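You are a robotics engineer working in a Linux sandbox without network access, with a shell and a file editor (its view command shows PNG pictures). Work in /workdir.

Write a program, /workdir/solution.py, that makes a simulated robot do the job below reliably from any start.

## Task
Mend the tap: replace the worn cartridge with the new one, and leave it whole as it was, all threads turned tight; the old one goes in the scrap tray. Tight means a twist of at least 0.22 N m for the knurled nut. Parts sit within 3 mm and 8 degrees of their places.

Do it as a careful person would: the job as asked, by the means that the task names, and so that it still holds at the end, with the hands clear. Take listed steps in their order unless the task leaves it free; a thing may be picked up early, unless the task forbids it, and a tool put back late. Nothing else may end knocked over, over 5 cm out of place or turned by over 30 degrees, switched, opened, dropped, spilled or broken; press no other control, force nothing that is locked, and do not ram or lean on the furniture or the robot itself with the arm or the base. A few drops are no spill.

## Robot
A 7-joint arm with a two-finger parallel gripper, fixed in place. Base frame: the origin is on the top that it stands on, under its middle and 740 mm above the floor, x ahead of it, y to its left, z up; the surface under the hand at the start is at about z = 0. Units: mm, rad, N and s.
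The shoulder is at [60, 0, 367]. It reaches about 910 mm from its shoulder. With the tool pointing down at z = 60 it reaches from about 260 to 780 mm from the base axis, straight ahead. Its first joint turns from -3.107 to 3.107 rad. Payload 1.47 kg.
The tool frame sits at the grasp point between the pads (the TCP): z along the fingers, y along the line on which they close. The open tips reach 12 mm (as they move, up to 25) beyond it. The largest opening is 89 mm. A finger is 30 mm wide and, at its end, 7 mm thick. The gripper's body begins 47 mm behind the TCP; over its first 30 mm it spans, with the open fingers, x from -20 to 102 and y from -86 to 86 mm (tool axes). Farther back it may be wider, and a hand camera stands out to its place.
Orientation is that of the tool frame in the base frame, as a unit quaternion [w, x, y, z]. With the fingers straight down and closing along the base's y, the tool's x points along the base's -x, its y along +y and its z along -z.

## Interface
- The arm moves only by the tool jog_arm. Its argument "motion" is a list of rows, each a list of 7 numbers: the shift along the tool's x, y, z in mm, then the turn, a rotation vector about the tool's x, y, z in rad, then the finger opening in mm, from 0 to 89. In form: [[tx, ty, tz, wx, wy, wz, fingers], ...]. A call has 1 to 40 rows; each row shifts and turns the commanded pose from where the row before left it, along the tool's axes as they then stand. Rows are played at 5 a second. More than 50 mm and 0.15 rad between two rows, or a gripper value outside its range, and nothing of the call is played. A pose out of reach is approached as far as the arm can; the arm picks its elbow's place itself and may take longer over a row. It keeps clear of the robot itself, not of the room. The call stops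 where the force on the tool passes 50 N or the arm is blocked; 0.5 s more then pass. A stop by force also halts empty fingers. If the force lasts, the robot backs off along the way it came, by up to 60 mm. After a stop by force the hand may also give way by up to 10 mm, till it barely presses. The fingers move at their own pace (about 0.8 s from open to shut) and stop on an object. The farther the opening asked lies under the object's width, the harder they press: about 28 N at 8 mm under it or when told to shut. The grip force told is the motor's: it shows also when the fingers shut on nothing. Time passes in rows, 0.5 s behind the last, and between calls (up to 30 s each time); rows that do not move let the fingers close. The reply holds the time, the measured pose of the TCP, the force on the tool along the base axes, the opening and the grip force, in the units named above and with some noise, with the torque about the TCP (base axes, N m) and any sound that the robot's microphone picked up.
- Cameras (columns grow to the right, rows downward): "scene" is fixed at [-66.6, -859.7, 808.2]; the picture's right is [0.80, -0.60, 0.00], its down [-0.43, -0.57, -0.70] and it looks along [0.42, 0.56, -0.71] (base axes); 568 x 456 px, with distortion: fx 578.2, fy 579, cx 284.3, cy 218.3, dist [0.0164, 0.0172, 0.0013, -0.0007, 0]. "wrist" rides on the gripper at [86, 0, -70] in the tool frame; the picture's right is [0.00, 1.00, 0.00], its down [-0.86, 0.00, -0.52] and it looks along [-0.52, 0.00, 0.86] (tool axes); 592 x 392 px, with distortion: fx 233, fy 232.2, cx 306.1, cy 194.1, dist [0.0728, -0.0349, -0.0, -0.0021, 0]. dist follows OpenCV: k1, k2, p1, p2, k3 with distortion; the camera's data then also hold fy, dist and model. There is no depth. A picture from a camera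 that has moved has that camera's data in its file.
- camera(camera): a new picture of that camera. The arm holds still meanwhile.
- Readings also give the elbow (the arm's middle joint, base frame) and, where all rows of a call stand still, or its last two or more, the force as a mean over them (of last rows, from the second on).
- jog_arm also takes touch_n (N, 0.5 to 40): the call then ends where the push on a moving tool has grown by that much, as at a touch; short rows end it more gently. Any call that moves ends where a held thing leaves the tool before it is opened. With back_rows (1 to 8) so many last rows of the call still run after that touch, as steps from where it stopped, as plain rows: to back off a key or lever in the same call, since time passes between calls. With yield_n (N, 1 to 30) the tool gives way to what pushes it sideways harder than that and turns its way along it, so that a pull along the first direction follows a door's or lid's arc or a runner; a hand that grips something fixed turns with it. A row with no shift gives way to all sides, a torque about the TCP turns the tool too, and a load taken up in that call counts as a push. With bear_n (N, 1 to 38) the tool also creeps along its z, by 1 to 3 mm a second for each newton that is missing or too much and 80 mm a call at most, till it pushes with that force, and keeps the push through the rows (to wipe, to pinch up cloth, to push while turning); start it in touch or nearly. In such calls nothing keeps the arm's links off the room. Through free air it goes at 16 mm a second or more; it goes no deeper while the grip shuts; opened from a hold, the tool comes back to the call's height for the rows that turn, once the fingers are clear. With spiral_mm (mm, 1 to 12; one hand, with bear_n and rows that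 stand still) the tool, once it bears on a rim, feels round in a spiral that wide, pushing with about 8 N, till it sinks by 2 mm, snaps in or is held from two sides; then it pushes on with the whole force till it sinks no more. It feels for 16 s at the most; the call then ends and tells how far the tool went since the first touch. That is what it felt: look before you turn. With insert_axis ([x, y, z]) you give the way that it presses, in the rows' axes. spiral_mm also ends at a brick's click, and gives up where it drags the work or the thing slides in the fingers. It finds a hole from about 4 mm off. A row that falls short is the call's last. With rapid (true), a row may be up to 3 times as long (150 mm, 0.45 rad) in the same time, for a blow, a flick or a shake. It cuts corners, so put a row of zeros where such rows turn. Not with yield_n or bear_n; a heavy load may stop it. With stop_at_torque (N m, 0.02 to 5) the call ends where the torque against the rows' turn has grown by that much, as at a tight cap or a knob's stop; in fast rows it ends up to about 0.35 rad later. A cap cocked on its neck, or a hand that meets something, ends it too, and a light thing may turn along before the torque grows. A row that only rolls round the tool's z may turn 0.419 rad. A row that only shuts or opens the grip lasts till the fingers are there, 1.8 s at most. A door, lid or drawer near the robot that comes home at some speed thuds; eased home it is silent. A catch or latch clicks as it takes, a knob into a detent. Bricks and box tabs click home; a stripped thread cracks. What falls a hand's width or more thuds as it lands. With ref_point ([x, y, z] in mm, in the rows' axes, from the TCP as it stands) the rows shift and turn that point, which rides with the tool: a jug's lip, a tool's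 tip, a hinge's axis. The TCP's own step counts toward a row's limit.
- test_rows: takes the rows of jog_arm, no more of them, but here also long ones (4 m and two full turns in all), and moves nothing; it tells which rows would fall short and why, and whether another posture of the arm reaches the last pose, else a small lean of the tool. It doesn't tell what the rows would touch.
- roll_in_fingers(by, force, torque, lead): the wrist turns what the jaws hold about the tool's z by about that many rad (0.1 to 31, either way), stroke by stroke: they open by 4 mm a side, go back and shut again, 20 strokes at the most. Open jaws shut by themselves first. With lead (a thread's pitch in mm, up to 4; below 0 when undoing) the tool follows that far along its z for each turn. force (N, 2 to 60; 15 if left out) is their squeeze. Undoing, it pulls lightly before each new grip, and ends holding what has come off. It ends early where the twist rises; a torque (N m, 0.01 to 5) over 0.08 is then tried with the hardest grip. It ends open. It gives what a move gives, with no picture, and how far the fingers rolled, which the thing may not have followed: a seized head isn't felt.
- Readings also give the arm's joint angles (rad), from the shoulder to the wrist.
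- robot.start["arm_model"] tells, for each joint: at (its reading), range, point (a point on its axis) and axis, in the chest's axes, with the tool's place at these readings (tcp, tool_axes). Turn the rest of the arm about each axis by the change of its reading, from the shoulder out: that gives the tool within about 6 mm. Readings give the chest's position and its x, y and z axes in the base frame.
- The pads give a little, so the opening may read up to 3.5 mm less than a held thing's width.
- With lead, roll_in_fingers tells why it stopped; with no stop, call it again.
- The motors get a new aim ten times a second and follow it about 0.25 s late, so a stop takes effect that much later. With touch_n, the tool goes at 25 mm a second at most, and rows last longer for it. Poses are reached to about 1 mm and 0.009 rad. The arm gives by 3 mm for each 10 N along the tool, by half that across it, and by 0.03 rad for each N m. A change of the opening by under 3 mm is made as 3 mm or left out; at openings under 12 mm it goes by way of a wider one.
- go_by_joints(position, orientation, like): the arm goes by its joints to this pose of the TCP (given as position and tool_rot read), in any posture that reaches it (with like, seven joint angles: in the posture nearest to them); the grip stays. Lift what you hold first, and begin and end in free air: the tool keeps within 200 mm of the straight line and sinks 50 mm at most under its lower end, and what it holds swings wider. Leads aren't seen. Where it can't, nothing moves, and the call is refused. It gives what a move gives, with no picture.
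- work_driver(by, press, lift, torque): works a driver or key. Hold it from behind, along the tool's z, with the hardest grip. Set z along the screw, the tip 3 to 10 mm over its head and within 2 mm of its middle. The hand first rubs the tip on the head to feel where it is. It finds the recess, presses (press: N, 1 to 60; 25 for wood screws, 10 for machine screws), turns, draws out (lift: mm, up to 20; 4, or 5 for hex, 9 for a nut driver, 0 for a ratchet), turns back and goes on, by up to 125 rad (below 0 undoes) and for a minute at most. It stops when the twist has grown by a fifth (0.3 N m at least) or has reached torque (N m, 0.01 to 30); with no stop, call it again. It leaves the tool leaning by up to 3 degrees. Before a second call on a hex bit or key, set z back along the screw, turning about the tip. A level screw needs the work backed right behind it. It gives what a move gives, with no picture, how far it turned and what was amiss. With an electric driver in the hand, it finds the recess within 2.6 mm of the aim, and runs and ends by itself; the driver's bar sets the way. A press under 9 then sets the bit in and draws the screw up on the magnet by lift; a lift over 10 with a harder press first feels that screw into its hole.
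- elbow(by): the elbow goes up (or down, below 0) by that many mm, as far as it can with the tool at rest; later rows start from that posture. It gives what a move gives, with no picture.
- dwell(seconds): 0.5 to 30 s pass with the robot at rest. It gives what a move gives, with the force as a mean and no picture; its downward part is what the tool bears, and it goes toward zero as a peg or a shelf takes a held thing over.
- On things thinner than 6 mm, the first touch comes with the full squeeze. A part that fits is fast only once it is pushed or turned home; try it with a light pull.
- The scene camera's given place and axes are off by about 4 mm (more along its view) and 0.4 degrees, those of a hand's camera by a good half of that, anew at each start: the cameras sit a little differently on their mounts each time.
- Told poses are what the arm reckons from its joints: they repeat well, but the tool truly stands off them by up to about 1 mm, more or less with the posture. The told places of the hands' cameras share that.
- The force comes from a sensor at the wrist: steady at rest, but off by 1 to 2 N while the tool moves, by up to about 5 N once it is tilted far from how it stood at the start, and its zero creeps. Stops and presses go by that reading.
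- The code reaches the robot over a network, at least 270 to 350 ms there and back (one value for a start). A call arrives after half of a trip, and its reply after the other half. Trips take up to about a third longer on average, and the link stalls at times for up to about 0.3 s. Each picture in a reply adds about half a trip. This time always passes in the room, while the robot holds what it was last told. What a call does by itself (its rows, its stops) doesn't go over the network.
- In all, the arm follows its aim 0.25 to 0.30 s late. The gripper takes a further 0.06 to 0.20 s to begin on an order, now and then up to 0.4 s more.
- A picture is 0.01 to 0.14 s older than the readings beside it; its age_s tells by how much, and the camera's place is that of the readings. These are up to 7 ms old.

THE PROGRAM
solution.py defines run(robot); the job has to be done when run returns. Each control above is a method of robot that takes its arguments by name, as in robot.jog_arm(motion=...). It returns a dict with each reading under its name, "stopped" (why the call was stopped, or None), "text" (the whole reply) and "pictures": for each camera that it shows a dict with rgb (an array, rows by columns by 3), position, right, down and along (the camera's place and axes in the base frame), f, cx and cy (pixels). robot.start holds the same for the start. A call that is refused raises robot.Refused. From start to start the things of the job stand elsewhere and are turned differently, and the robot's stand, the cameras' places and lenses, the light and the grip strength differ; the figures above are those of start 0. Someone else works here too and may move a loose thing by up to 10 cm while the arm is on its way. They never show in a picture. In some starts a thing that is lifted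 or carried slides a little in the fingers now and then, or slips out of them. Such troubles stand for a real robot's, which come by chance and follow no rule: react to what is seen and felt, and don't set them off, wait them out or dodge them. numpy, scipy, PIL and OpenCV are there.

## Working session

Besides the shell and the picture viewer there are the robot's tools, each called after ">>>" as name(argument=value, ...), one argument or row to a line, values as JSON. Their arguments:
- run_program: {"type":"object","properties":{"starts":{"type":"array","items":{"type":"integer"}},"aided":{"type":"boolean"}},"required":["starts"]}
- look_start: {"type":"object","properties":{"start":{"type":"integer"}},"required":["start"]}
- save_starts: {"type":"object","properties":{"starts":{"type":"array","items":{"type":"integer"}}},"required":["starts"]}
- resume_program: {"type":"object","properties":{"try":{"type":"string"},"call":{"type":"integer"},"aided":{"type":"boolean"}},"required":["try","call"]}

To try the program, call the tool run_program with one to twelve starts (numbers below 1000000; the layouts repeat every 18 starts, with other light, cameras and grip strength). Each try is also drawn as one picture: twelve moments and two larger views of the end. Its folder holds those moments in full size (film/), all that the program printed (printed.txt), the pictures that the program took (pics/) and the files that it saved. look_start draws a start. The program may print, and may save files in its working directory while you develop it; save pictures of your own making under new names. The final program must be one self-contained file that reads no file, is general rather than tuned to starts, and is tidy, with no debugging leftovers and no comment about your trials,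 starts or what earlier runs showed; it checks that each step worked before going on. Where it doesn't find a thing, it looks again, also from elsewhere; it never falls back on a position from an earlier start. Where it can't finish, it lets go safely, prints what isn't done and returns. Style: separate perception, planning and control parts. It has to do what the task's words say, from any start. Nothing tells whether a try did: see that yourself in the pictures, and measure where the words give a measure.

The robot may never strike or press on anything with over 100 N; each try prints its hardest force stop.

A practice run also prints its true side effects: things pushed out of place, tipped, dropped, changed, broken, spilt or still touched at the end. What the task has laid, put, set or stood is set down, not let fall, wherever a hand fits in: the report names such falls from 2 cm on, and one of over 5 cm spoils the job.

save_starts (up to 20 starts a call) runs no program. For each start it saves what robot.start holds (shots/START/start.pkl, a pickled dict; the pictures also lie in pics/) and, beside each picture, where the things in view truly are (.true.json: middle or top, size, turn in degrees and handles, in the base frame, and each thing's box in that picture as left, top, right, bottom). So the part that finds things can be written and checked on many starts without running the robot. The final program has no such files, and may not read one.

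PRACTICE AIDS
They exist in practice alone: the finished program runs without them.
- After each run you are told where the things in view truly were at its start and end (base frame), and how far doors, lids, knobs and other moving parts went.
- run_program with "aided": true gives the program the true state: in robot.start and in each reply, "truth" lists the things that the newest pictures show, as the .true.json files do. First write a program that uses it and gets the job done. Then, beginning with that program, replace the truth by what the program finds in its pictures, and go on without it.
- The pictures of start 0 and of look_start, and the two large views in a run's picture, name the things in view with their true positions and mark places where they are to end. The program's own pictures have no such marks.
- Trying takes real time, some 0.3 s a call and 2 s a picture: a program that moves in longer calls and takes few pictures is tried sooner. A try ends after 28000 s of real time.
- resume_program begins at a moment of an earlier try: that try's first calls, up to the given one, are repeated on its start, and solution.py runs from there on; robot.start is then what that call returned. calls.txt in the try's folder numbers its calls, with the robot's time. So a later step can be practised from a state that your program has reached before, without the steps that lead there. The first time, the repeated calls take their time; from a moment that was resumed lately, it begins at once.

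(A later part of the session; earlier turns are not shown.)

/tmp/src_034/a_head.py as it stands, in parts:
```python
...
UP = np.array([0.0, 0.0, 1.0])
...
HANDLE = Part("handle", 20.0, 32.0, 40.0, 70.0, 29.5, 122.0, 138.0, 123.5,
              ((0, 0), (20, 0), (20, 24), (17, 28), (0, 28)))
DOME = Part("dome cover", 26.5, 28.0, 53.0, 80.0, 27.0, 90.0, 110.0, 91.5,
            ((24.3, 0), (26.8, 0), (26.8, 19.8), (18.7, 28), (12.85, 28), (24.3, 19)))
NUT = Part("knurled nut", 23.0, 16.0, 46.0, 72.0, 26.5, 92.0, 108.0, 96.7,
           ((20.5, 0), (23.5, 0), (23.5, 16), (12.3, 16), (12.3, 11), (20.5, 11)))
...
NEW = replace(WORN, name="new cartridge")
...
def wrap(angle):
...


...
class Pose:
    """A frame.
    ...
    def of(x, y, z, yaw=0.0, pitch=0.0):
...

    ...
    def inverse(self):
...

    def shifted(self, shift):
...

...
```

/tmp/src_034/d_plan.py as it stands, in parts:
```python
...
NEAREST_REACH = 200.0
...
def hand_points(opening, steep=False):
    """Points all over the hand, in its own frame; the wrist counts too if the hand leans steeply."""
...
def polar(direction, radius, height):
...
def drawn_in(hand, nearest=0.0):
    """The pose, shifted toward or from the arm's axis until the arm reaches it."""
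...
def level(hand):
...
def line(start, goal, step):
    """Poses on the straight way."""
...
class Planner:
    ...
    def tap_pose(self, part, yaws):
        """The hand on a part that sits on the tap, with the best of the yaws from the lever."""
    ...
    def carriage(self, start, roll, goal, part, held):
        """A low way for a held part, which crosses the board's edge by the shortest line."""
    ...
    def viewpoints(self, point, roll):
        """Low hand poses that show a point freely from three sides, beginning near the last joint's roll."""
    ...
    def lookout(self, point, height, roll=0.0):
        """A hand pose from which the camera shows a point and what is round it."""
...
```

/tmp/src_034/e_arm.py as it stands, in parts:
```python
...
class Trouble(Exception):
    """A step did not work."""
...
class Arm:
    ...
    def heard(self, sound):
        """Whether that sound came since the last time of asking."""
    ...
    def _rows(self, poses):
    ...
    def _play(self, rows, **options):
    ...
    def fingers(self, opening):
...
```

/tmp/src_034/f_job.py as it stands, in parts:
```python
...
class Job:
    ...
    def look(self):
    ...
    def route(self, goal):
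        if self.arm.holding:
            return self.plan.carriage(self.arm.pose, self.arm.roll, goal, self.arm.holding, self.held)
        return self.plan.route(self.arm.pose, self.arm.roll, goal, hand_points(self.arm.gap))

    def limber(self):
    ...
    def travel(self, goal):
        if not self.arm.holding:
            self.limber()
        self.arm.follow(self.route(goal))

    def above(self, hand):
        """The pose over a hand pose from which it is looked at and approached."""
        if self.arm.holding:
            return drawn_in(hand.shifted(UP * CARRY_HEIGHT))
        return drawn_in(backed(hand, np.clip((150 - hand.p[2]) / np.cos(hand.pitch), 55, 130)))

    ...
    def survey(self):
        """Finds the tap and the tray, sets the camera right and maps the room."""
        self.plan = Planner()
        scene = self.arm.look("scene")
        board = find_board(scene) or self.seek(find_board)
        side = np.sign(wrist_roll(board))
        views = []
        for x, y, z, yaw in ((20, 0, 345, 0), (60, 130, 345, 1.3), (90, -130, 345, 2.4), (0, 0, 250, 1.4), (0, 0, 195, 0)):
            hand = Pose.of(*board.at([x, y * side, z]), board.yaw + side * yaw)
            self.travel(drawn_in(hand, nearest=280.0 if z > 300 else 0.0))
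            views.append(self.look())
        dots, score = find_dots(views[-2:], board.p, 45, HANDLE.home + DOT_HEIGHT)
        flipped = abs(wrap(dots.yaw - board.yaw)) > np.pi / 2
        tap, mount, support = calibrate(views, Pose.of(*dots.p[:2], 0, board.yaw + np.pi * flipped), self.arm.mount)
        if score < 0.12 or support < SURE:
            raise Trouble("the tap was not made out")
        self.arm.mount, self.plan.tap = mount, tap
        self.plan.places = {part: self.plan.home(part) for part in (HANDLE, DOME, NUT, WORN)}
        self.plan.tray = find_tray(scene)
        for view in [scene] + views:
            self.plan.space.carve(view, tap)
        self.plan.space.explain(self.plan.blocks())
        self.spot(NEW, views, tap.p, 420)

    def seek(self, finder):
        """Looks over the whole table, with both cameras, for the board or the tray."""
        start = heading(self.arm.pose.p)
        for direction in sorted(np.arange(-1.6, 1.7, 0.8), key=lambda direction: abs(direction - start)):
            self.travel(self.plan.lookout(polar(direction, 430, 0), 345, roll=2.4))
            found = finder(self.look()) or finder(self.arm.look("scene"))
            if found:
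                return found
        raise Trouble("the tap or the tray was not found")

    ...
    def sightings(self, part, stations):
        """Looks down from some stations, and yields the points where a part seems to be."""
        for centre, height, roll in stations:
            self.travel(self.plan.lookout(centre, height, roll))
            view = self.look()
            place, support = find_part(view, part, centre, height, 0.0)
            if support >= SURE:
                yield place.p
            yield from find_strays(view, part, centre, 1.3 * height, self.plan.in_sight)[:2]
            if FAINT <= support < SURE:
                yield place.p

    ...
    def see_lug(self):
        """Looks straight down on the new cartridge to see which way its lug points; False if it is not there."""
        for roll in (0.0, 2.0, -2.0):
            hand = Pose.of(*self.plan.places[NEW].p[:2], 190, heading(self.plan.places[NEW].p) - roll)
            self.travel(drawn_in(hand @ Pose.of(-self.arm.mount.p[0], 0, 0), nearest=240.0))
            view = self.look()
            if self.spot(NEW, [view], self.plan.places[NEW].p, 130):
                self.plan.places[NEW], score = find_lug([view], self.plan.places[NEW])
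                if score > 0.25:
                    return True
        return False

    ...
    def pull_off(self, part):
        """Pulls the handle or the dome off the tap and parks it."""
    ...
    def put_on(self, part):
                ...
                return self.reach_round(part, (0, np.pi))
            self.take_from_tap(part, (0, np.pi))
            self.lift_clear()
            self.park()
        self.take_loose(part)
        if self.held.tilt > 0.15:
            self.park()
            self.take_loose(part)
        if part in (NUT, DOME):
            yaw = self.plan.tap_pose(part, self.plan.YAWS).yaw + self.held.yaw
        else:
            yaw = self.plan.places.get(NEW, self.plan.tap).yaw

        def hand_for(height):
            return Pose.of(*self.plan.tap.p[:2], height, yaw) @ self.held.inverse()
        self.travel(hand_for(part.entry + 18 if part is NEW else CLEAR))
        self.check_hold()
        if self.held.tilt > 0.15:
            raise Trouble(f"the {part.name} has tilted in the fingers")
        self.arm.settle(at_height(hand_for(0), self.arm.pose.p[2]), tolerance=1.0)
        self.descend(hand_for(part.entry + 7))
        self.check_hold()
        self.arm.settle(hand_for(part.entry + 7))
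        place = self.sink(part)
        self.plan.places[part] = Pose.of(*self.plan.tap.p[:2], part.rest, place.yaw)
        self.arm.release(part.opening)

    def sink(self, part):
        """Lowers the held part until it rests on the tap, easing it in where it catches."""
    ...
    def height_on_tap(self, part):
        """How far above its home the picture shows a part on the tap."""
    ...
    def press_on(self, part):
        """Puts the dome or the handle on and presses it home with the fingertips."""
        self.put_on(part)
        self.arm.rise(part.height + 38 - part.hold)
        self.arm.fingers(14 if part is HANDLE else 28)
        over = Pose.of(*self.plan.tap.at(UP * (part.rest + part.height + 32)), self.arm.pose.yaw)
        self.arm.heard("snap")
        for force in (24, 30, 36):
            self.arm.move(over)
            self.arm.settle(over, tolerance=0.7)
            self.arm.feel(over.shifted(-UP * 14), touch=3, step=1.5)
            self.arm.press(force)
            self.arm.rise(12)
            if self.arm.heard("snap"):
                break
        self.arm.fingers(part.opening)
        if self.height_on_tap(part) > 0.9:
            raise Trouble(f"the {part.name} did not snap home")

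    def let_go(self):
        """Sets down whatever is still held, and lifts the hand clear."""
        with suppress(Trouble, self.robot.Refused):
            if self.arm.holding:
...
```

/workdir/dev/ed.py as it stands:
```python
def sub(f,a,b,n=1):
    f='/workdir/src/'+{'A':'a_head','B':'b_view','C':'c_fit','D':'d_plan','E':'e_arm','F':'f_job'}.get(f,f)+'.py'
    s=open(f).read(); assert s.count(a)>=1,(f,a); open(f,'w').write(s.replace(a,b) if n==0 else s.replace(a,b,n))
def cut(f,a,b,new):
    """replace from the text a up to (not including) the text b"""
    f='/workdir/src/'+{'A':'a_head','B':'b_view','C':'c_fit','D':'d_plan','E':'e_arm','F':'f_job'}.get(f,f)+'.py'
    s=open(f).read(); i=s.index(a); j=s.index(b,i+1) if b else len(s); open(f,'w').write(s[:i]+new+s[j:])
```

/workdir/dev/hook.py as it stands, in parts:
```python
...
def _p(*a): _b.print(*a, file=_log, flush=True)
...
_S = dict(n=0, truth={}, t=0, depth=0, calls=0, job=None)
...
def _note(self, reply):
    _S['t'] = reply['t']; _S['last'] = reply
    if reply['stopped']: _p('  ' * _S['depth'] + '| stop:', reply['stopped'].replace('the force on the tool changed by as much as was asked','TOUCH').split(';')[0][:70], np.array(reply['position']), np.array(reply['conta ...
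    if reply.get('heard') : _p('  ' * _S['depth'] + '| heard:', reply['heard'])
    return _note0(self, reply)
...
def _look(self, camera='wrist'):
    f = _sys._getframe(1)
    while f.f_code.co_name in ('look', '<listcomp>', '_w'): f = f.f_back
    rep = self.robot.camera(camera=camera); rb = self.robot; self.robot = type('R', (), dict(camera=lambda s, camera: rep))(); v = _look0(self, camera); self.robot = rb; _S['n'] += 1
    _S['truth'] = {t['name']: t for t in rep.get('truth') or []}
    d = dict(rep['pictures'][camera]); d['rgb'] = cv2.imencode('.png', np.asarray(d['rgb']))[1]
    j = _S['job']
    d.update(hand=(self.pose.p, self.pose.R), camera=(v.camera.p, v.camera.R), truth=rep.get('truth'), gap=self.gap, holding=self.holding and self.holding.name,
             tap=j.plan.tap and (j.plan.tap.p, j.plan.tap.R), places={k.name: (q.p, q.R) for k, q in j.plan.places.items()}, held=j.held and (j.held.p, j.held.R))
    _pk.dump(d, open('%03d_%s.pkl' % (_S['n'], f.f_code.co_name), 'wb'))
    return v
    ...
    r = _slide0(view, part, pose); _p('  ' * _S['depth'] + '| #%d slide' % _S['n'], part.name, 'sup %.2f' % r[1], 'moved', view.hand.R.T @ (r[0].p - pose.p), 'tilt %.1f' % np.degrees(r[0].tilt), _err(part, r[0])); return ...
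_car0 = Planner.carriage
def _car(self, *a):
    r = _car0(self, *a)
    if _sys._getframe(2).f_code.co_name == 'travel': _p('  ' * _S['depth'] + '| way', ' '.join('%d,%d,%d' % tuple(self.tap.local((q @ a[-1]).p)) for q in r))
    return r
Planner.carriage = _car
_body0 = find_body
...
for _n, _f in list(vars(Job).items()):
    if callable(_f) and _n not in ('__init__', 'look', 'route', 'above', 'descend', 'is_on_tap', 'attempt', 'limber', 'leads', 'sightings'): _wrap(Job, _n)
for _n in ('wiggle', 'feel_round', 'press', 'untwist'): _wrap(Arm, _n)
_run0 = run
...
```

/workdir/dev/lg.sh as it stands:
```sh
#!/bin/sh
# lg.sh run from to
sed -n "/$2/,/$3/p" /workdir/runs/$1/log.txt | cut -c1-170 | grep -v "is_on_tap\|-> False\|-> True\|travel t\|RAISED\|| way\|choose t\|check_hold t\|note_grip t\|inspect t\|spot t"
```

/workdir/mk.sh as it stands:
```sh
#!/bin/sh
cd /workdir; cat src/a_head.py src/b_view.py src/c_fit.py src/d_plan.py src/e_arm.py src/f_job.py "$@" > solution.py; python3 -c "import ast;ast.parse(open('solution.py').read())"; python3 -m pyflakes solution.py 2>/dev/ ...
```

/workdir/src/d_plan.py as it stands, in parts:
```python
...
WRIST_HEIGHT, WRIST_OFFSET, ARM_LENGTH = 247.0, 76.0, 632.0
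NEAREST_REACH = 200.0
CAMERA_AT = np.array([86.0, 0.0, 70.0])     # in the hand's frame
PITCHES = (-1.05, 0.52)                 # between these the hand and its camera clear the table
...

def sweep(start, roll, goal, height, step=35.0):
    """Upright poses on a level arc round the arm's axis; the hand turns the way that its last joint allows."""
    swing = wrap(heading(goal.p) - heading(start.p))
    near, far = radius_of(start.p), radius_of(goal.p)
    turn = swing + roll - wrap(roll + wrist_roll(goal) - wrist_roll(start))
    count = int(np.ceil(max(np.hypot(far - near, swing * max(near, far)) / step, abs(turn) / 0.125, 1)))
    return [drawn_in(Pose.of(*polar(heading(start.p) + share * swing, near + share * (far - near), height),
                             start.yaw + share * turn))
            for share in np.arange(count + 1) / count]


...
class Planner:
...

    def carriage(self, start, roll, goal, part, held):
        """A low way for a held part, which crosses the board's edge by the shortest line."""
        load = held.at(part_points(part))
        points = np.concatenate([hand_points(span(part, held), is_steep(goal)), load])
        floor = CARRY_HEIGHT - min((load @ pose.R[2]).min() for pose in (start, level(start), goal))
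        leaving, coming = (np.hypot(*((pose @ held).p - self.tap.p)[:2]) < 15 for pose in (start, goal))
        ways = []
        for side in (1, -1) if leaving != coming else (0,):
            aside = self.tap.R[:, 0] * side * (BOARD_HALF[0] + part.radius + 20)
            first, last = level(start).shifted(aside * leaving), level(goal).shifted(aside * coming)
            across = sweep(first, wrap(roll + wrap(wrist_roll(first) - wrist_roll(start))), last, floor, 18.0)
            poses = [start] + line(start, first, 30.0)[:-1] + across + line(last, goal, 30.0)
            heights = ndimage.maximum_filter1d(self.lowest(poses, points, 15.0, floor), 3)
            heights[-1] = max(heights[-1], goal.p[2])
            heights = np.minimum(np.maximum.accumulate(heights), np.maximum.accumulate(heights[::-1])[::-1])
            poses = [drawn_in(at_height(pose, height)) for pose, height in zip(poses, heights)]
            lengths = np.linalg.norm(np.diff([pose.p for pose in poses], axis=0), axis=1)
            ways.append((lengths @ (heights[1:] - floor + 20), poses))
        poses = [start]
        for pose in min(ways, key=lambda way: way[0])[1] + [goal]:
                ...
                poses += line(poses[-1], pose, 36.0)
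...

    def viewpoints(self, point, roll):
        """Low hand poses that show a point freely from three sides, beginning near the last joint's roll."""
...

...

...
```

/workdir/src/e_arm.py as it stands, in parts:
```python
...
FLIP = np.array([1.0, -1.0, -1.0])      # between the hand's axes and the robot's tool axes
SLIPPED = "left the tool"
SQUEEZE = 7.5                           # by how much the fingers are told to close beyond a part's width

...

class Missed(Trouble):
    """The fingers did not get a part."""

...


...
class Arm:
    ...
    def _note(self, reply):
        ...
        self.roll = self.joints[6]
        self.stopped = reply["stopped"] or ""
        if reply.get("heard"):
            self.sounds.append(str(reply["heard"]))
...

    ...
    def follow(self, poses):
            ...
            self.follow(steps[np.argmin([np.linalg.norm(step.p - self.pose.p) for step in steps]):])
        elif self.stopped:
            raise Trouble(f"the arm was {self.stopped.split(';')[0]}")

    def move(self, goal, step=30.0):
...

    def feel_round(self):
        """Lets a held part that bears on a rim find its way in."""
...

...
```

```bash
cd /workdir && python3 - <<'EOF'
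exec(open('/workdir/dev/ed.py').read())
# --- falling short
sub('E','''SLIPPED = "left the tool"
''','''SLIPPED, SHORT = "left the tool", "out of reach"
''')
sub('E','''class Missed(Trouble):''','''class Unreached(Trouble):
    """The arm cannot get to a pose."""


class Missed(Trouble):''')
sub('E','''        self.stopped = reply["stopped"] or ""
''','''        self.stopped = reply["stopped"] or SHORT * any(key.startswith(SHORT) for key in reply)
''')
sub('E','''        elif self.stopped:
            raise Trouble(f"the arm was {self.stopped.split(';')[0]}")
''','''        elif self.stopped == SHORT:
            if np.linalg.norm(self.pose.p - poses[-1].p) > 10:
                raise Unreached("a pose is out of the arm's reach")
        elif self.stopped:
            raise Trouble(f"the arm was {self.stopped.split(';')[0]}")
''')
sub('E','''    def feel_round(self):''','''    def swivel(self, point, turn):
        """Turns the held part slowly about the upright through a point, up to a stop; returns how far it went."""
        axis, start = Pose.of(*point), self.pose
        angles = np.linspace(0, turn, int(abs(turn) / 0.012) + 2)[1:]
        poses = [axis @ Pose.of(0, 0, 0, angle) @ axis.inverse() @ start for angle in angles]
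        self._play(self._rows(poses), stop_at_torque=0.08)
        return wrap(self.pose.yaw - start.yaw)

    def feel_round(self):''')
sub('D','''NEAREST_REACH = 200.0
''','''NEAREST_REACH = 200.0
''')
sub('D','''    def carriage(self, start, roll, goal, part, held):
        """A low way for a held part, which crosses the board's edge by the shortest line."""''',
'''    def carriages(self, start, roll, goal, part, held):
        """Low ways for a held part, which cross the board's edge by the shortest line; the best first."""''')
sub('D','''            first, last = level(start).shifted(aside * leaving), level(goal).shifted(aside * coming)
''','''            first = drawn_in(level(start).shifted(aside), NEAREST_REACH + 15) if leaving else level(start)
            last = drawn_in(level(goal).shifted(aside), NEAREST_REACH + 15) if coming else level(goal)
''')
cut('D','''            ways.append((lengths @ (heights[1:] - floor + 20), poses))''','''    def viewpoints''','''            ways.append((lengths @ (heights[1:] - floor + 20), joined(start, poses, goal)))
        return [poses for _, poses in sorted(ways, key=lambda way: way[0])]

''')
sub('D','''def sweep(start''','''def joined(start, corners, goal):
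    """Poses on straight ways through some corners."""
    poses = [start]
    for pose in corners:
        if np.linalg.norm(pose.p - poses[-1].p) > 3 or abs(wrap(pose.yaw - poses[-1].yaw)) > 0.02:
            poses += line(poses[-1], pose, 36.0)
    return poses[1:] + line(poses[-1], goal, 36.0)


def sweep(start''')
sub('F','''        if self.arm.holding:
            return self.plan.carriage(self.arm.pose, self.arm.roll, goal, self.arm.holding, self.held)
        return self.plan.route(self.arm.pose, self.arm.roll, goal, hand_points(self.arm.gap))
''','''        if not self.arm.holding:
            return self.plan.route(self.arm.pose, self.arm.roll, goal, hand_points(self.arm.gap))
        *better, last = self.plan.carriages(self.arm.pose, self.arm.roll, goal, self.arm.holding, self.held)
        return next(filter(self.arm.reaches, better), last)
''')
sub('F','''    def above(self, hand):''','''    def look_from(self, hand):
        """A view from that hand pose, or from as near to it as the arm gets."""
        with suppress(Unreached):
            self.travel(hand)
        return self.look()

    def above(self, hand):''')
sub('F','''            self.travel(drawn_in(hand, nearest=280.0 if z > 300 else 0.0))
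            views.append(self.look())
''','''            views.append(self.look_from(drawn_in(hand, nearest=280.0 if z > 300 else 0.0)))
''')
sub('F','''            self.travel(self.plan.lookout(polar(direction, 430, 0), 345, roll=2.4))
            found = finder(self.look()) or finder(self.arm.look("scene"))
''','''            view = self.look_from(self.plan.lookout(polar(direction, 430, 0), 345, roll=2.4))
            found = finder(view) or finder(self.arm.look("scene"))
''')
sub('F','''        views = []
        for hand in self.plan.viewpoints(point, self.arm.roll):
            self.travel(hand)
            views.append(self.look())
''','''        views = [self.look_from(hand) for hand in self.plan.viewpoints(point, self.arm.roll)]
''')
sub('F','''            self.travel(self.plan.lookout(centre, height, roll))
            view = self.look()
''','''            view = self.look_from(self.plan.lookout(centre, height, roll))
''')
sub('F','''            self.travel(drawn_in(hand @ Pose.of(-self.arm.mount.p[0], 0, 0), nearest=240.0))
            view = self.look()
''','''            view = self.look_from(drawn_in(hand @ Pose.of(-self.arm.mount.p[0], 0, 0), nearest=240.0))
''')
# --- yaw
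sub('F','''        if part in (NUT, DOME):
            yaw = self.plan.tap_pose(part, self.plan.YAWS).yaw + self.held.yaw
        else:
            yaw = self.plan.places.get(NEW, self.plan.tap).yaw
''','''        yaw = self.plan.tap_pose(part, self.plan.YAWS).yaw + self.held.yaw if part in (NUT, DOME) else self.plan.tap.yaw
''')
sub('F','''        place = self.sink(part)
        self.plan.places[part] = Pose.of(*self.plan.tap.p[:2], part.rest, place.yaw)
''','''        askew = wrap(self.sink(part).yaw - yaw)
        if part is NEW:         # its lug has play in the slot, and the handle will point as it does
            self.arm.swivel(self.plan.tap.p, 0.3)
            self.arm.swivel(self.plan.tap.p, -self.arm.swivel(self.plan.tap.p, -0.4) / 2)
        elif part is HANDLE and abs(askew) > 0.02:
            self.arm.swivel(self.plan.tap.p, -askew)
        self.plan.places[part] = self.plan.tap.shifted(UP * part.rest)
''')
sub('F','''            raise Trouble(f"the {part.name} did not snap home")
''','''            raise Trouble(f"the {part.name} did not snap home")
        if abs(wrap(self.plan.places[part].yaw - self.plan.tap.yaw)) > 0.14:
            self.pull_off(part)
            raise Trouble(f"the {part.name} sat askew")
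''')
s=open('/workdir/dev/hook.py').read()
s=s.replace("Planner.carriage\n","Planner.carriages\n").replace("Planner.carriage =","Planner.carriages =").replace("for q in r))\n    return r\nPlanner","for q in r[0]))\n    return r\nPlanner")
s=s.replace("'look', '<listcomp>', '_w')","'look', '<listcomp>', '_w', 'look_from')").replace("'limber', 'leads'","'limber', 'look_from', 'leads'").replace("'press', 'untwist'","'press', 'untwist', 'swivel'")
s=s.replace("    if reply.get('heard')","    for k in reply:\n        if k.startswith('out of'): _p('  ' * _S['depth'] + '| SHORT', reply[k], np.array(reply['position']))\n    if reply.get('heard')")
open('/workdir/dev/hook.py','w').write(s)
EOF
grep -n "fast = " -A3 src/f_job.py; ./mk.sh dev/hook.py
```

```text
383:        fast = self.plan.places[part].p[2] == part.home
384-        view = self.take_from_tap(part, (0, np.pi) if part is HANDLE else (np.pi / 2, -np.pi / 2))
385-        if fast:
386-            self.plan.tap = at_height(Pose((view.hand @ self.held).p, self.plan.tap.R), 0)
```

>>> run_program(
  starts=[205,206,207],
  aided=true,
)

```text
start 205: the program ran to its end; ended at 701 s after 232 calls; force stops 0; side effects: none; picture: runs/036_start205/film.png
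truly, at the start (base frame, mm): new cartridge middle [425.0, 54.0, 33.0], turned 172.0 degrees; dome cover middle [442.0, -18.0, 104.0], turned -135.0 degrees; tap handle middle [423.0, 2.0, 138.0], turned -135.0 degrees; scrap top [545.0, 247.0, 4.0], turned -134.0 degrees; scrap tray middle [545.0, 247.0, 13.0], turned -134.0 degrees
truly, at the end (base frame, mm): dome cover middle [442.0, -18.0, 104.0], turned -165.0 degrees; tap handle middle [423.0, 2.0, 138.0], turned -135.0 degrees; worn cartridge middle [528.0, 236.0, 37.0], turned -111.0 degrees; scrap top [545.0, 247.0, 4.0], turned -134.0 degrees; tap leaflet middle [749.0, 41.0, 133.0], turned -137.0 degrees; scrap tray middle [545.0, 247.0, 13.0], turned -134.0 degrees
The tap is mended.
t 700.7 looks 55 cpu 59

start 206: the program ran to its end; ended at 701 s after 231 calls; force stops 0; side effects: none; picture: runs/036_start206/film.png
truly, at the start (base frame, mm): new cartridge middle [706.0, 92.0, 33.0], turned -73.0 degrees; dome cover middle [550.0, 275.0, 104.0], turned 0.0 degrees; tap handle middle [550.0, 248.0, 138.0], turned 0.0 degrees; scrap top [297.0, 328.0, 4.0], turned 9.0 degrees
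truly, at the end (base frame, mm): dome cover middle [550.0, 275.0, 104.0], turned 30.0 degrees; tap handle middle [550.0, 248.0, 138.0], turned -1.0 degrees; worn cartridge middle [275.0, 319.0, 37.0], turned -114.0 degrees; scrap top [297.0, 328.0, 4.0], turned 9.0 degrees; tap leaflet middle [404.0, 532.0, 133.0], turned 2.0 degrees; scrap tray middle [297.0, 328.0, 13.0], turned 9.0 degrees
The tap is mended.
t 700.4 looks 55 cpu 67

start 207: the program ran to its end; ended at 792 s after 278 calls; force stops 0; side effects: none; picture: runs/036_start207/film.png
truly, at the start (base frame, mm): new cartridge middle [377.0, -91.0, 33.0], turned -75.0 degrees; dome cover middle [301.0, -18.0, 104.0], turned -135.0 degrees; tap handle middle [281.0, 2.0, 138.0], turned -135.0 degrees; scrap top [382.0, 246.0, 4.0], turned -147.0 degrees; tap leaflet middle [636.0, 108.0, 133.0], turned -130.0 degrees
truly, at the end (base frame, mm): dome cover middle [301.0, -18.0, 104.0], turned 179.0 degrees; tap handle middle [281.0, 1.0, 138.0], turned -134.0 degrees; worn cartridge middle [367.0, 240.0, 37.0], turned -131.0 degrees; scrap top [382.0, 246.0, 4.0], turned -147.0 degrees; scrap tray middle [382.0, 246.0, 13.0], turned -147.0 degrees; tap leaflet middle [636.0, 108.0, 133.0], turned -130.0 degrees
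truly, parts that move: tool box lid turns from 0 (shut) to 105 (open) degrees: -0 at the start, -0 to -0 on the way, -0 at the end
Mishap: the arm was stopped in row 9: the arm was blocked (arm near the robot's body).
Mishap: the handle did not snap home.
The tap is mended.
t 792.2 looks 58 cpu 64
```

```bash
cd /workdir && for s in 205 206 207; do echo == $s; grep -A2 "swivel" runs/036_start$s/log.txt | cut -c1-160; grep -c SHORT runs/036_start$s/log.txt; done; grep -n -B14 -A22 "near the robot" runs/036_start207/log.txt | cut -c1-200 | head -60; echo; dev/lg.sh 036_start207 "^press_on.*handle" "zzz" | tail -70
```

```text
== 205
      swivel t=414  0.3
        | stop: stopped in row 9: the torque grew by the amount asked [441.9 -17.5 133.4] [-0.4  0.6  0.4] 23.9
        -> np.float64(0.08802936371506176
      swivel t=418  -0.4
        | stop: stopped in row 16: the torque grew by the amount asked [440.9 -17.9 133.4] [-0.6 -0.2  0.6] 23.9
        -> np.float64(-0.1700685694839983
      swivel t=422  np.float64(0.08503428474199914
        -> np.float64(0.08602715441248643
  fit_nut t=428
0
== 206
      swivel t=415  0.3
        | stop: stopped in row 3: the torque grew by the amount asked [549.2 275.3 134. ] [-1.2  0.2  0.1] 24.0
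        -> np.float64(0.00999996666692659
      swivel t=417  -0.4
        | stop: stopped in row 12: the torque grew by the amount asked [549.5 275.1 134. ] [-0.7  0.  -0.8] 24.0
        -> np.float64(-0.1221017313147014
      swivel t=421  np.float64(0.06105086565735074
        -> np.float64(0.05811419024616482
  fit_nut t=426
2
== 207
      swivel t=442  0.3
        | stop: stopped in row 10: the torque grew by the amount asked [301.1 -16.4 134.2] [0.1 0.7 0.1] 23.9
        -> np.float64(0.0863019230487696)
      swivel t=446  -0.4
        | stop: stopped in row 17: the torque grew by the amount asked [300.1 -17.1 134. ] [-0.4 -0.7 -0.3] 23.9
        -> np.float64(-0.1810346443010475
      swivel t=450  np.float64(0.09051732215052377
        -> np.float64(0.09475174915414453
  fit_nut t=456
5
19-    take_from_tap t=33 handle 
20-      reach_round t=33 handle 
21-        travel t=37 [300.1 -17.7 206.5] y-45 p-0 r0.7
22-      note_grip t=51 handle [300.1 -17.7 122. ] y135 p-0 r-2.4
23-        | #7 fit handle sup 0.80 moved [-0.   0.4 -0. ] tilt 0.0 err [-0.4  0.2 -0. ] 1deg tilt 0
24-        | #7 fit handle sup 0.75 moved [ 0.5 -0.1  0.5] tilt 0.2 err [0.3 0.2 0.5] 1deg tilt 0
25-        held [  0.1   0.  -30. ] y180 p-0 r0.0 gap 39.6
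26-    | heard: pop
27-    lift_clear t=59
28-    park t=61
29-      choose t=61 
30-        -> [260.1 142.8  30. ] y-45 p-0 r1.4
31-      travel t=61 [260.1 142.8  72. ] y-45 p-0 r1.4
32-        | way 23,-8,156 46,-16,156 69,-25,132 74,-31,99 79,-37,66 89,-47,66 101,-58,66 113,-67,60 127,-76,42 141,-85,42 141,-85,42
33:        | stop: stopped in row 9: the arm was blocked (arm near the robot's body) [269.2  99.3  94.5] [ 0.2 -0.1 -0.6] 39.6
34:        RAISED Trouble the arm was stopped in row 9: the arm was blocked (arm near the robot's body)
35:      RAISED Trouble the arm was stopped in row 9: the arm was blocked (arm near the robot's body)
36:    RAISED Trouble the arm was stopped in row 9: the arm was blocked (arm near the robot's body)
37:PRINT Mishap: the arm was stopped in row 9: the arm was blocked (arm near the robot's body).
38-  recover t=69 
39-    lift_clear t=69
40-    park t=74
41-      choose t=74 
42-        -> [260.1 142.8  30. ] y-45 p-0 r1.4
43-      travel t=74 [260.1 142.8  72. ] y-45 p-0 r1.4
44-        | way 104,-61,124 104,-61,92 104,-61,60 116,-69,60 128,-77,42 141,-85,42 141,-85,42
45-      set_down t=80 [260.1 142.8  30. ] y-45 p-0 r1.4
46-        | stop: stopped in row 15: TOUCH [260.9 143.2  30.1] [0.3 0.  0. ] 39.6
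47-        | stop: stopped in row 3: TOUCH [260.7 143.1  30.1] [-0.3 -0.6  1.4] 39.6
48-        check_hold t=88
49-          | #9 slide handle sup 0.81 moved [-0.5  0.1 -0.1] tilt 0.6 err [-1.4 -0.4  0.4] -1deg tilt 0
50-        -> True
51-  pull_off t=92 handle
52-  pull_off t=92 dome cover
53-    take_from_tap t=92 dome cover 
54-      reach_round t=92 dome cover 
55-        travel t=94 [300.3 -17.4 172. ] y45 p-0 r-0.9
56-      note_grip t=109 dome cover [300.1 -17.7  90. ] y135 p-0 r-2.4
57-        | #10 fit dome cover sup 0.69 moved [-0.   0.4 -0. ] tilt 0.0 err [-0.1  1.3  0. ] 0deg tilt 0
58-        | #10 fit dome cover sup 0.73 moved [-0.1  0.4  0.2] tilt 0.4 err [-0.2  1.3  0.2] 0deg tilt 0
59-        held [ -0.9   0.  -26.1] y90 p-0 r1.6 gap 52.4
```

```bash
cd /workdir && grep -n "SHORT" -B4 runs/036_start20[67]/log.txt | cut -c1-230; echo; dev/lg.sh 036_start207 "press_on t=.* handle" "zzz" | tail -70
```

```text
runs/036_start206/log.txt-1-run t=0
runs/036_start206/log.txt-2-  survey t=0
runs/036_start206/log.txt-3-    travel t=0 [542. 252. 345.] y-90 p-0 r2.1
runs/036_start206/log.txt:4:      | SHORT row 1 [392.4 -45.9 372.4]
--
runs/036_start206/log.txt-141-          | #24 lug 0.72 err [-0.1  0.5 -0. ] -1deg tilt 0
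runs/036_start206/log.txt-142-          -> True
runs/036_start206/log.txt-143-        take_standing t=370 new cartridge
runs/036_start206/log.txt-144-          choose t=370 
runs/036_start206/log.txt:145:            | SHORT row 1 [621.4  79.2 188. ]
--
runs/036_start207/log.txt-1-run t=0
runs/036_start207/log.txt-2-  survey t=0
runs/036_start207/log.txt-3-    travel t=0 [339.2 -21.6 345. ] y134 p-0 r-2.4
runs/036_start207/log.txt:4:      | SHORT row 1 [ 441.9 -137.5  385.4]
--
runs/036_start207/log.txt-106-  scrap t=306
runs/036_start207/log.txt-107-    take_from_tap t=306 worn cartridge 
runs/036_start207/log.txt-108-      reach_round t=306 worn cartridge 
runs/036_start207/log.txt-109-        travel t=307 [300.  -17.6 189. ] y0 p-0 r-0.1
runs/036_start207/log.txt:110:          | SHORT row 1 [199.6 302.   77.8]
--
runs/036_start207/log.txt-127-        | #21 slide worn cartridge sup 0.18 moved [-0.7  0.1  0.1] tilt 1.6 err [0.8 0.4 0.9] 0deg tilt 0
runs/036_start207/log.txt-128-      -> True
runs/036_start207/log.txt-129-    search t=360 worn cartridge
runs/036_start207/log.txt-130-      travel t=362 [367.7 238.9 200. ] y38 p-0 r0.0
runs/036_start207/log.txt:131:        | SHORT row 1 [367.5 239.1 116.2]
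--
runs/036_start207/log.txt-182-    put_on t=456 knurled nut
runs/036_start207/log.txt-183-      take_loose t=456 knurled nut
runs/036_start207/log.txt-184-        take_standing t=456 knurled nut
runs/036_start207/log.txt-185-          choose t=456 
runs/036_start207/log.txt:186:            | SHORT row 1 [300.1 -17.  184.1]
--
runs/036_start207/log.txt-279-  press_on t=738 handle
runs/036_start207/log.txt-280-    put_on t=738 handle
runs/036_start207/log.txt-281-      reach_round t=738 handle 
runs/036_start207/log.txt-282-        travel t=740 [300.  -17.6 207.5] y-45 p-0 r0.7
runs/036_start207/log.txt:283:          | SHORT row 1 [299.4 -17.6 248.2]

  press_on t=676 handle
    put_on t=676 handle
      take_loose t=676 handle
        take_standing t=676 handle
            -> [260.8 143.1  29.5] y-47 p-0 r1.4
          | #50 fit handle sup 0.36 moved [ 0.9 -0.3 -0. ] tilt 0.0 err [-0.7 -0.3 -0. ] -0deg tilt 0
          | #51 fit handle sup 0.66 moved [-0.3  0.2  0. ] tilt 0.0 err [-1.  -0.4 -0. ] -1deg tilt 0
          | #52 fit handle sup 0.82 moved [-0.2  0.2 -0. ] tilt 0.0 err [-1.3 -0.4  0. ] -1deg tilt 0
            | #53 fit handle sup 0.75 moved [-0.2  0.2 -0. ] tilt 0.0 err [-1.6 -0.5  0. ] -1deg tilt 0
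            | #53 fit handle sup 0.76 moved [-0.2  0.2  0.1] tilt 0.7 err [-1.8 -0.5  0.2] 0deg tilt 0
            held [ -0.3  -0.  -30.3] y180 p-0 r0.0 gap 39.6
        | #54 slide handle sup 0.76 moved [ 0.7 -0.   0.5] tilt 0.7 err [-0.8 -1.1  0.4] -0deg tilt 0
        | #55 slide handle sup 0.75 moved [ 0.5 -0.   0.4] tilt 0.7 err [-1.1  0.1 -0.4] -0deg tilt 0
      sink t=710 handle
        | stop: stopped in row 27: TOUCH [299.9 -17.  153.6] [-0.7  0.4  1. ] 39.6
          | #56 slide handle sup 0.75 moved [ 0.4 -0.   0.3] tilt 0.7 err [-1.5  0.   0.8] 0deg tilt 0
        -> [299.7 -16.9 123.3] y135 p0 r-2.4
    | stop: stopped in row 11: TOUCH [299.6 -17.6 176.4] [ 0.  -0.1  0.7] 13.6
    press t=726 24
      | heard: snap
    height_on_tap t=734 handle
      | #57 fit handle sup 0.56 moved [ 0. -0.  1.] tilt 0.0 err [-0.9 -0.2  1. ] 0deg tilt 0
      -> np.float64(1.0238197619738116)
PRINT Mishap: the handle did not snap home.
  recover t=734 
  press_on t=738 handle
    put_on t=738 handle
      reach_round t=738 handle 
          | SHORT row 1 [299.4 -17.6 248.2]
    | stop: stopped in row 11: TOUCH [300.6 -17.4 175.7] [-0.4  0.1  0.5] 14.0
    press t=760 24
    | stop: stopped in row 10: TOUCH [300.2 -17.4 175.4] [-0.1  0.   0.5] 13.1
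    press t=771 30
    | stop: stopped in row 11: TOUCH [299.9 -17.7 175.5] [-0.1  0.1  0.1] 13.6
    press t=781 36
    height_on_tap t=788 handle
      | #58 fit handle sup 0.72 moved [0.  0.  0.5] tilt 0.0 err [-0.9 -0.2  0.5] 0deg tilt 0
      -> np.float64(0.46249972317690435
  let_go t=788
PRINT The tap is mended.
```

```bash
cd /workdir && python3 - <<'EOF'
exec(open('/workdir/dev/ed.py').read())
sub('F','''            if self.arm.heard("snap"):
                break
        self.arm.fingers(part.opening)
        if self.height_on_tap(part) > 0.9:''','''            snapped = self.arm.heard("snap")
            if snapped:
                break
        self.arm.fingers(part.opening)
        if self.height_on_tap(part) > (2.5 if snapped else 0.9):''')
s=open('/workdir/dev/hook.py').read()
s=s.replace("if k.startswith('out of'):","if k.startswith('out of') and reply[k] != 'row 1':")
open('/workdir/dev/hook.py','w').write(s)
EOF
./mk.sh dev/hook.py
```

```text
(no output)
```

>>> run_program(
  starts=[215,216,217,218,219,220,221,222,223,224,225,226],
  aided=true,
)

```text
start 215: the program ran to its end; ended at 911 s after 306 calls; force stops 0; side effects: none; picture: runs/037_start215/film.png
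truly, at the start (base frame, mm): new cartridge middle [267.0, -130.0, 33.0], turned -71.0 degrees; dome cover middle [407.0, 88.0, 104.0], turned -135.0 degrees; tap handle middle [387.0, 108.0, 138.0], turned -135.0 degrees; scrap top [534.0, 368.0, 4.0], turned -140.0 degrees; tool box lid middle [282.0, -423.0, 167.0], turned to -0.0 degrees (shut 0.0, open 105.0)
truly, at the end (base frame, mm): dome cover middle [407.0, 88.0, 104.0], turned -165.0 degrees; tap handle middle [387.0, 108.0, 138.0], turned -135.0 degrees; worn cartridge middle [530.0, 376.0, 37.0], turned -107.0 degrees; scrap top [534.0, 368.0, 4.0], turned -140.0 degrees; tap leaflet middle [742.0, 127.0, 133.0], turned -133.0 degrees; scrap tray middle [534.0, 368.0, 13.0], turned -140.0 degrees
truly, parts that move: tool box lid turns from 0 (shut) to 105 (open) degrees: -0 at the start, -0 to -0 on the way, -0 at the end
Mishap: the new cartridge slipped out of the fingers.
Mishap: the new cartridge slipped out of the fingers.
The tap is mended.
t 910.4 looks 81 cpu 89

start 216: the program ran to its end; ended at 792 s after 277 calls; force stops 0; side effects: none; picture: runs/037_start216/film.png
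truly, at the start (base frame, mm): new cartridge middle [476.0, -621.0, 33.0], turned 119.0 degrees; dome cover middle [325.0, -500.0, 104.0], turned -90.0 degrees; tap handle middle [298.0, -500.0, 138.0], turned -90.0 degrees; scrap top [282.0, -183.0, 4.0], turned -122.0 degrees; tap leaflet middle [532.0, -188.0, 133.0], turned -88.0 degrees; scrap tray middle [282.0, -183.0, 13.0], turned -122.0 degrees
truly, at the end (base frame, mm): dome cover middle [325.0, -500.0, 104.0], turned -76.0 degrees; tap handle middle [298.0, -500.0, 138.0], turned -90.0 degrees; worn cartridge middle [299.0, -153.0, 37.0], turned -124.0 degrees; scrap top [282.0, -183.0, 4.0], turned -122.0 degrees; scrap tray middle [282.0, -183.0, 13.0], turned -122.0 degrees; tap leaflet middle [532.0, -188.0, 133.0], turned -88.0 degrees
truly, parts that move: tool box lid turns from 0 (shut) to 105 (open) degrees: -0 at the start, -0 to -0 on the way, -0 at the end
The tap is mended.
t 792.1 looks 63 cpu 72

start 217: the program ran to its end; ended at 783 s after 257 calls; force stops 0; side effects: none; picture: runs/037_start217/film.png
truly, at the start (base frame, mm): new cartridge middle [47.0, -221.0, 33.0], turned -10.0 degrees; dome cover middle [200.0, -325.0, 104.0], turned 180.0 degrees; tap handle middle [200.0, -298.0, 138.0], turned 180.0 degrees; scrap top [375.0, -216.0, 4.0], turned 146.0 degrees; tap leaflet middle [293.0, -514.0, 133.0], turned -177.0 degrees
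truly, at the end (base frame, mm): dome cover middle [200.0, -325.0, 104.0], turned -164.0 degrees; tap handle middle [200.0, -298.0, 138.0], turned -180.0 degrees; worn cartridge middle [365.0, -208.0, 37.0], turned 176.0 degrees; scrap top [375.0, -216.0, 4.0], turned 146.0 degrees; tap leaflet middle [293.0, -514.0, 133.0], turned -177.0 degrees; scrap tray middle [375.0, -216.0, 13.0], turned 146.0 degrees
truly, parts that move: tool box lid turns from 0 (shut) to 105 (open) degrees: -0 at the start, -0 to -0 on the way, -0 at the end
The tap is mended.
t 782.5 looks 61 cpu 78

start 218: the program ran to its end; ended at 794 s after 260 calls; force stops 0; side effects: none; picture: runs/037_start218/film.png
truly, at the start (base frame, mm): new cartridge middle [366.0, 421.0, 33.0], turned -74.0 degrees; dome cover middle [442.0, 265.0, 104.0], turned -135.0 degrees; tap handle middle [423.0, 285.0, 138.0], turned -135.0 degrees; scrap top [560.0, 487.0, 4.0], turned -163.0 degrees
truly, at the end (base frame, mm): dome cover middle [442.0, 265.0, 104.0], turned -45.0 degrees; tap handle middle [422.0, 284.0, 138.0], turned -135.0 degrees; worn cartridge middle [555.0, 488.0, 37.0], turned -155.0 degrees; scrap top [560.0, 487.0, 4.0], turned -163.0 degrees; tap leaflet middle [649.0, 236.0, 133.0], turned -131.0 degrees; scrap tray middle [560.0, 487.0, 13.0], turned -163.0 degrees
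The tap is mended.
t 793.6 looks 61 cpu 68

start 219: the program ran to its end; ended at 757 s after 271 calls; force stops 0; side effects: none; picture: runs/037_start219/film.png
truly, at the start (base frame, mm): new cartridge middle [480.0, -446.0, 33.0], turned -35.0 degrees; dome cover middle [400.0, -325.0, 104.0], turned 180.0 degrees; tap handle middle [400.0, -298.0, 138.0], turned 180.0 degrees; scrap top [640.0, -244.0, 4.0], turned -151.0 degrees; tool box lid middle [-50.0, -599.0, 167.0], turned to -0.0 degrees (shut 0.0, open 105.0); tool box middle [-50.0, -600.0, 62.0], turned 180.0 degrees
truly, at the end (base frame, mm): dome cover middle [400.0, -325.0, 104.0], turned 150.0 degrees; tap handle middle [400.0, -298.0, 138.0], turned -179.0 degrees; worn cartridge middle [656.0, -233.0, 37.0], turned -162.0 degrees; scrap top [640.0, -244.0, 4.0], turned -151.0 degrees; scrap tray middle [640.0, -244.0, 13.0], turned -151.0 degrees; tap leaflet middle [628.0, -606.0, 133.0], turned -179.0 degrees
truly, parts that move: tool box lid turns from 0 (shut) to 105 (open) degrees: -0 at the start, -0 to -0 on the way, -0 at the end
The tap is mended.
t 757.0 looks 62 cpu 72

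start 220: the program ran to its end; ended at 730 s after 248 calls; force stops 0; side effects: none; picture: runs/037_start220/film.png
truly, at the start (base frame, mm): new cartridge middle [272.0, 160.0, 33.0], turned -128.0 degrees; dome cover middle [407.0, 18.0, 104.0], turned -135.0 degrees; tap handle middle [387.0, 37.0, 138.0], turned -135.0 degrees; scrap top [496.0, 285.0, 4.0], turned -172.0 degrees; scrap tray middle [496.0, 285.0, 13.0], turned -172.0 degrees
truly, at the end (base frame, mm): dome cover middle [407.0, 18.0, 104.0], turned -150.0 degrees; tap handle middle [388.0, 38.0, 138.0], turned -137.0 degrees; worn cartridge middle [488.0, 291.0, 37.0], turned -135.0 degrees; scrap top [496.0, 285.0, 4.0], turned -172.0 degrees; scrap tray middle [496.0, 285.0, 13.0], turned -172.0 degrees; tap leaflet middle [736.0, 105.0, 133.0], turned -123.0 degrees
truly, parts that move: tool box lid turns from 0 (shut) to 105 (open) degrees: -0 at the start, -0 to -0 on the way, -0 at the end
The tap is mended.
t 730.1 looks 57 cpu 64

start 221: the program ran to its end; ended at 736 s after 252 calls; force stops 0; side effects: none; picture: runs/037_start221/film.png
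truly, at the start (base frame, mm): new cartridge middle [117.0, -524.0, 33.0], turned 123.0 degrees; dome cover middle [325.0, -500.0, 104.0], turned -90.0 degrees; tap handle middle [298.0, -500.0, 138.0], turned -90.0 degrees; scrap top [286.0, -171.0, 4.0], turned -87.0 degrees; scrap tray middle [286.0, -171.0, 13.0], turned -87.0 degrees
truly, at the end (base frame, mm): dome cover middle [325.0, -500.0, 104.0], turned -74.0 degrees; tap handle middle [298.0, -500.0, 138.0], turned -91.0 degrees; worn cartridge middle [279.0, -161.0, 37.0], turned -93.0 degrees; scrap top [286.0, -171.0, 4.0], turned -87.0 degrees; tap leaflet middle [550.0, -388.0, 133.0], turned -74.0 degrees; scrap tray middle [286.0, -171.0, 13.0], turned -87.0 degrees
The tap is mended.
t 736.2 looks 56 cpu 65

start 222: the program ran to its end; ended at 816 s after 278 calls; force stops 1, the hardest at 50 N; side effects: none; picture: runs/037_start222/film.png
truly, at the start (base frame, mm): new cartridge middle [405.0, -5.0, 33.0], turned -123.0 degrees; dome cover middle [325.0, 200.0, 104.0], turned -90.0 degrees; tap handle middle [298.0, 200.0, 138.0], turned -90.0 degrees; scrap top [290.0, 452.0, 4.0], turned -51.0 degrees; tap leaflet middle [486.0, 315.0, 133.0], turned -89.0 degrees; scrap tray middle [290.0, 452.0, 13.0], turned -51.0 degrees
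truly, at the end (base frame, mm): dome cover middle [325.0, 200.0, 104.0], turned 45.0 degrees; tap handle middle [298.0, 200.0, 138.0], turned -89.0 degrees; worn cartridge middle [273.0, 447.0, 37.0], turned -84.0 degrees; scrap top [290.0, 452.0, 4.0], turned -51.0 degrees; tap leaflet middle [486.0, 315.0, 133.0], turned -89.0 degrees; scrap tray middle [290.0, 452.0, 13.0], turned -51.0 degrees
truly, parts that move: tool box lid turns from 0 (shut) to 105 (open) degrees: -0 at the start, -0 to -0 on the way, -0 at the end
The tap is mended.
t 816.0 looks 69 cpu 79

start 223: the program ran to its end; ended at 709 s after 237 calls; force stops 0; side effects: none; picture: runs/037_start223/film.png
truly, at the start (base frame, mm): new cartridge middle [425.0, 54.0, 33.0], turned 172.0 degrees; dome cover middle [442.0, -18.0, 104.0], turned -135.0 degrees; tap handle middle [423.0, 2.0, 138.0], turned -135.0 degrees; scrap top [545.0, 247.0, 4.0], turned -134.0 degrees; scrap tray middle [545.0, 247.0, 13.0], turned -134.0 degrees
truly, at the end (base frame, mm): dome cover middle [442.0, -18.0, 104.0], turned -135.0 degrees; tap handle middle [422.0, 1.0, 138.0], turned -134.0 degrees; worn cartridge middle [533.0, 231.0, 37.0], turned -126.0 degrees; scrap top [545.0, 247.0, 4.0], turned -134.0 degrees; tap leaflet middle [749.0, 41.0, 133.0], turned -137.0 degrees; scrap tray middle [545.0, 247.0, 13.0], turned -134.0 degrees
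The tap is mended.
t 708.5 looks 56 cpu 63

start 224: the program ran to its end; ended at 755 s after 247 calls; force stops 0; side effects: none; picture: runs/037_start224/film.png
truly, at the start (base frame, mm): new cartridge middle [706.0, 92.0, 33.0], turned -73.0 degrees; dome cover middle [550.0, 275.0, 104.0], turned 0.0 degrees; tap handle middle [550.0, 248.0, 138.0], turned 0.0 degrees; scrap top [297.0, 328.0, 4.0], turned 9.0 degrees; tap leaflet middle [404.0, 532.0, 133.0], turned 2.0 degrees; scrap tray middle [297.0, 328.0, 13.0], turned 9.0 degrees
truly, at the end (base frame, mm): dome cover middle [550.0, 275.0, 104.0], turned 30.0 degrees; tap handle middle [550.0, 248.0, 138.0], turned 0.0 degrees; worn cartridge middle [278.0, 319.0, 37.0], turned -110.0 degrees; scrap top [297.0, 328.0, 4.0], turned 9.0 degrees; tap leaflet middle [404.0, 532.0, 133.0], turned 2.0 degrees; scrap tray middle [297.0, 328.0, 13.0], turned 9.0 degrees
The tap is mended.
t 754.6 looks 58 cpu 72

start 225: the program ran to its end; ended at 117 s after 45 calls; force stops 0; side effects: none; picture: runs/037_start225/film.png
truly, at the start (base frame, mm): new cartridge middle [377.0, -91.0, 33.0], turned -75.0 degrees; dome cover middle [301.0, -18.0, 104.0], turned -135.0 degrees; tap handle middle [281.0, 2.0, 138.0], turned -135.0 degrees; scrap top [382.0, 246.0, 4.0], turned -147.0 degrees
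truly, at the end (base frame, mm): new cartridge middle [377.0, -91.0, 33.0], turned -75.0 degrees; knurled nut middle [301.0, -18.0, 100.0], turned -135.0 degrees; dome cover middle [301.0, -18.0, 104.0], turned -135.0 degrees; tap handle middle [308.0, 52.0, 33.0], turned -130.0 degrees; worn cartridge middle [299.0, -17.0, 105.0], turned -135.0 degrees; scrap top [382.0, 246.0, 4.0], turned -147.0 degrees; scrap tray middle [382.0, 246.0, 13.0], turned -147.0 degrees; tap leaflet middle [636.0, 108.0, 133.0], turned -130.0 degrees
Mishap: the arm was stopped in row 9: the arm was blocked (arm near the robot's body).
Mishap: the arm was stopped in row 4: the arm was blocked (arm near the robot's body).
Mishap: the arm was stopped in row 3: the arm was blocked (arm near the robot's body).
Mishap: the arm was stopped in row 3: the arm was blocked (arm near the robot's body).
Mishap: the arm was stopped in row 3: the arm was blocked (arm near the robot's body).
Gave up pulling off the handle: the arm was stopped in row 3: the arm was blocked (arm near the robot's body).
Not done: pulling off the handle; pulling off the dome cover; undoing the nut; scrapping the worn cartridge; fitting the new cartridge; tightening the nut; pressing on the dome cover; pressing on the handle.
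t 117.2 looks 7 cpu 20

start 226: the program ran to its end; ended at 737 s after 245 calls; force stops 0; side effects: none; picture: runs/037_start226/film.png
truly, at the start (base frame, mm): new cartridge middle [433.0, 123.0, 33.0], turned 1.0 degrees; dome cover middle [442.0, -18.0, 104.0], turned -135.0 degrees; tap handle middle [423.0, 2.0, 138.0], turned -135.0 degrees; scrap top [618.0, 232.0, 4.0], turned -154.0 degrees
truly, at the end (base frame, mm): dome cover middle [442.0, -18.0, 104.0], turned -166.0 degrees; tap handle middle [423.0, 2.0, 138.0], turned -135.0 degrees; worn cartridge middle [619.0, 241.0, 37.0], turned -109.0 degrees; scrap top [618.0, 232.0, 4.0], turned -154.0 degrees; tap leaflet middle [761.0, 31.0, 133.0], turned -137.0 degrees; scrap tray middle [618.0, 232.0, 13.0], turned -154.0 degrees
The tap is mended.
t 736.7 looks 56 cpu 63
```

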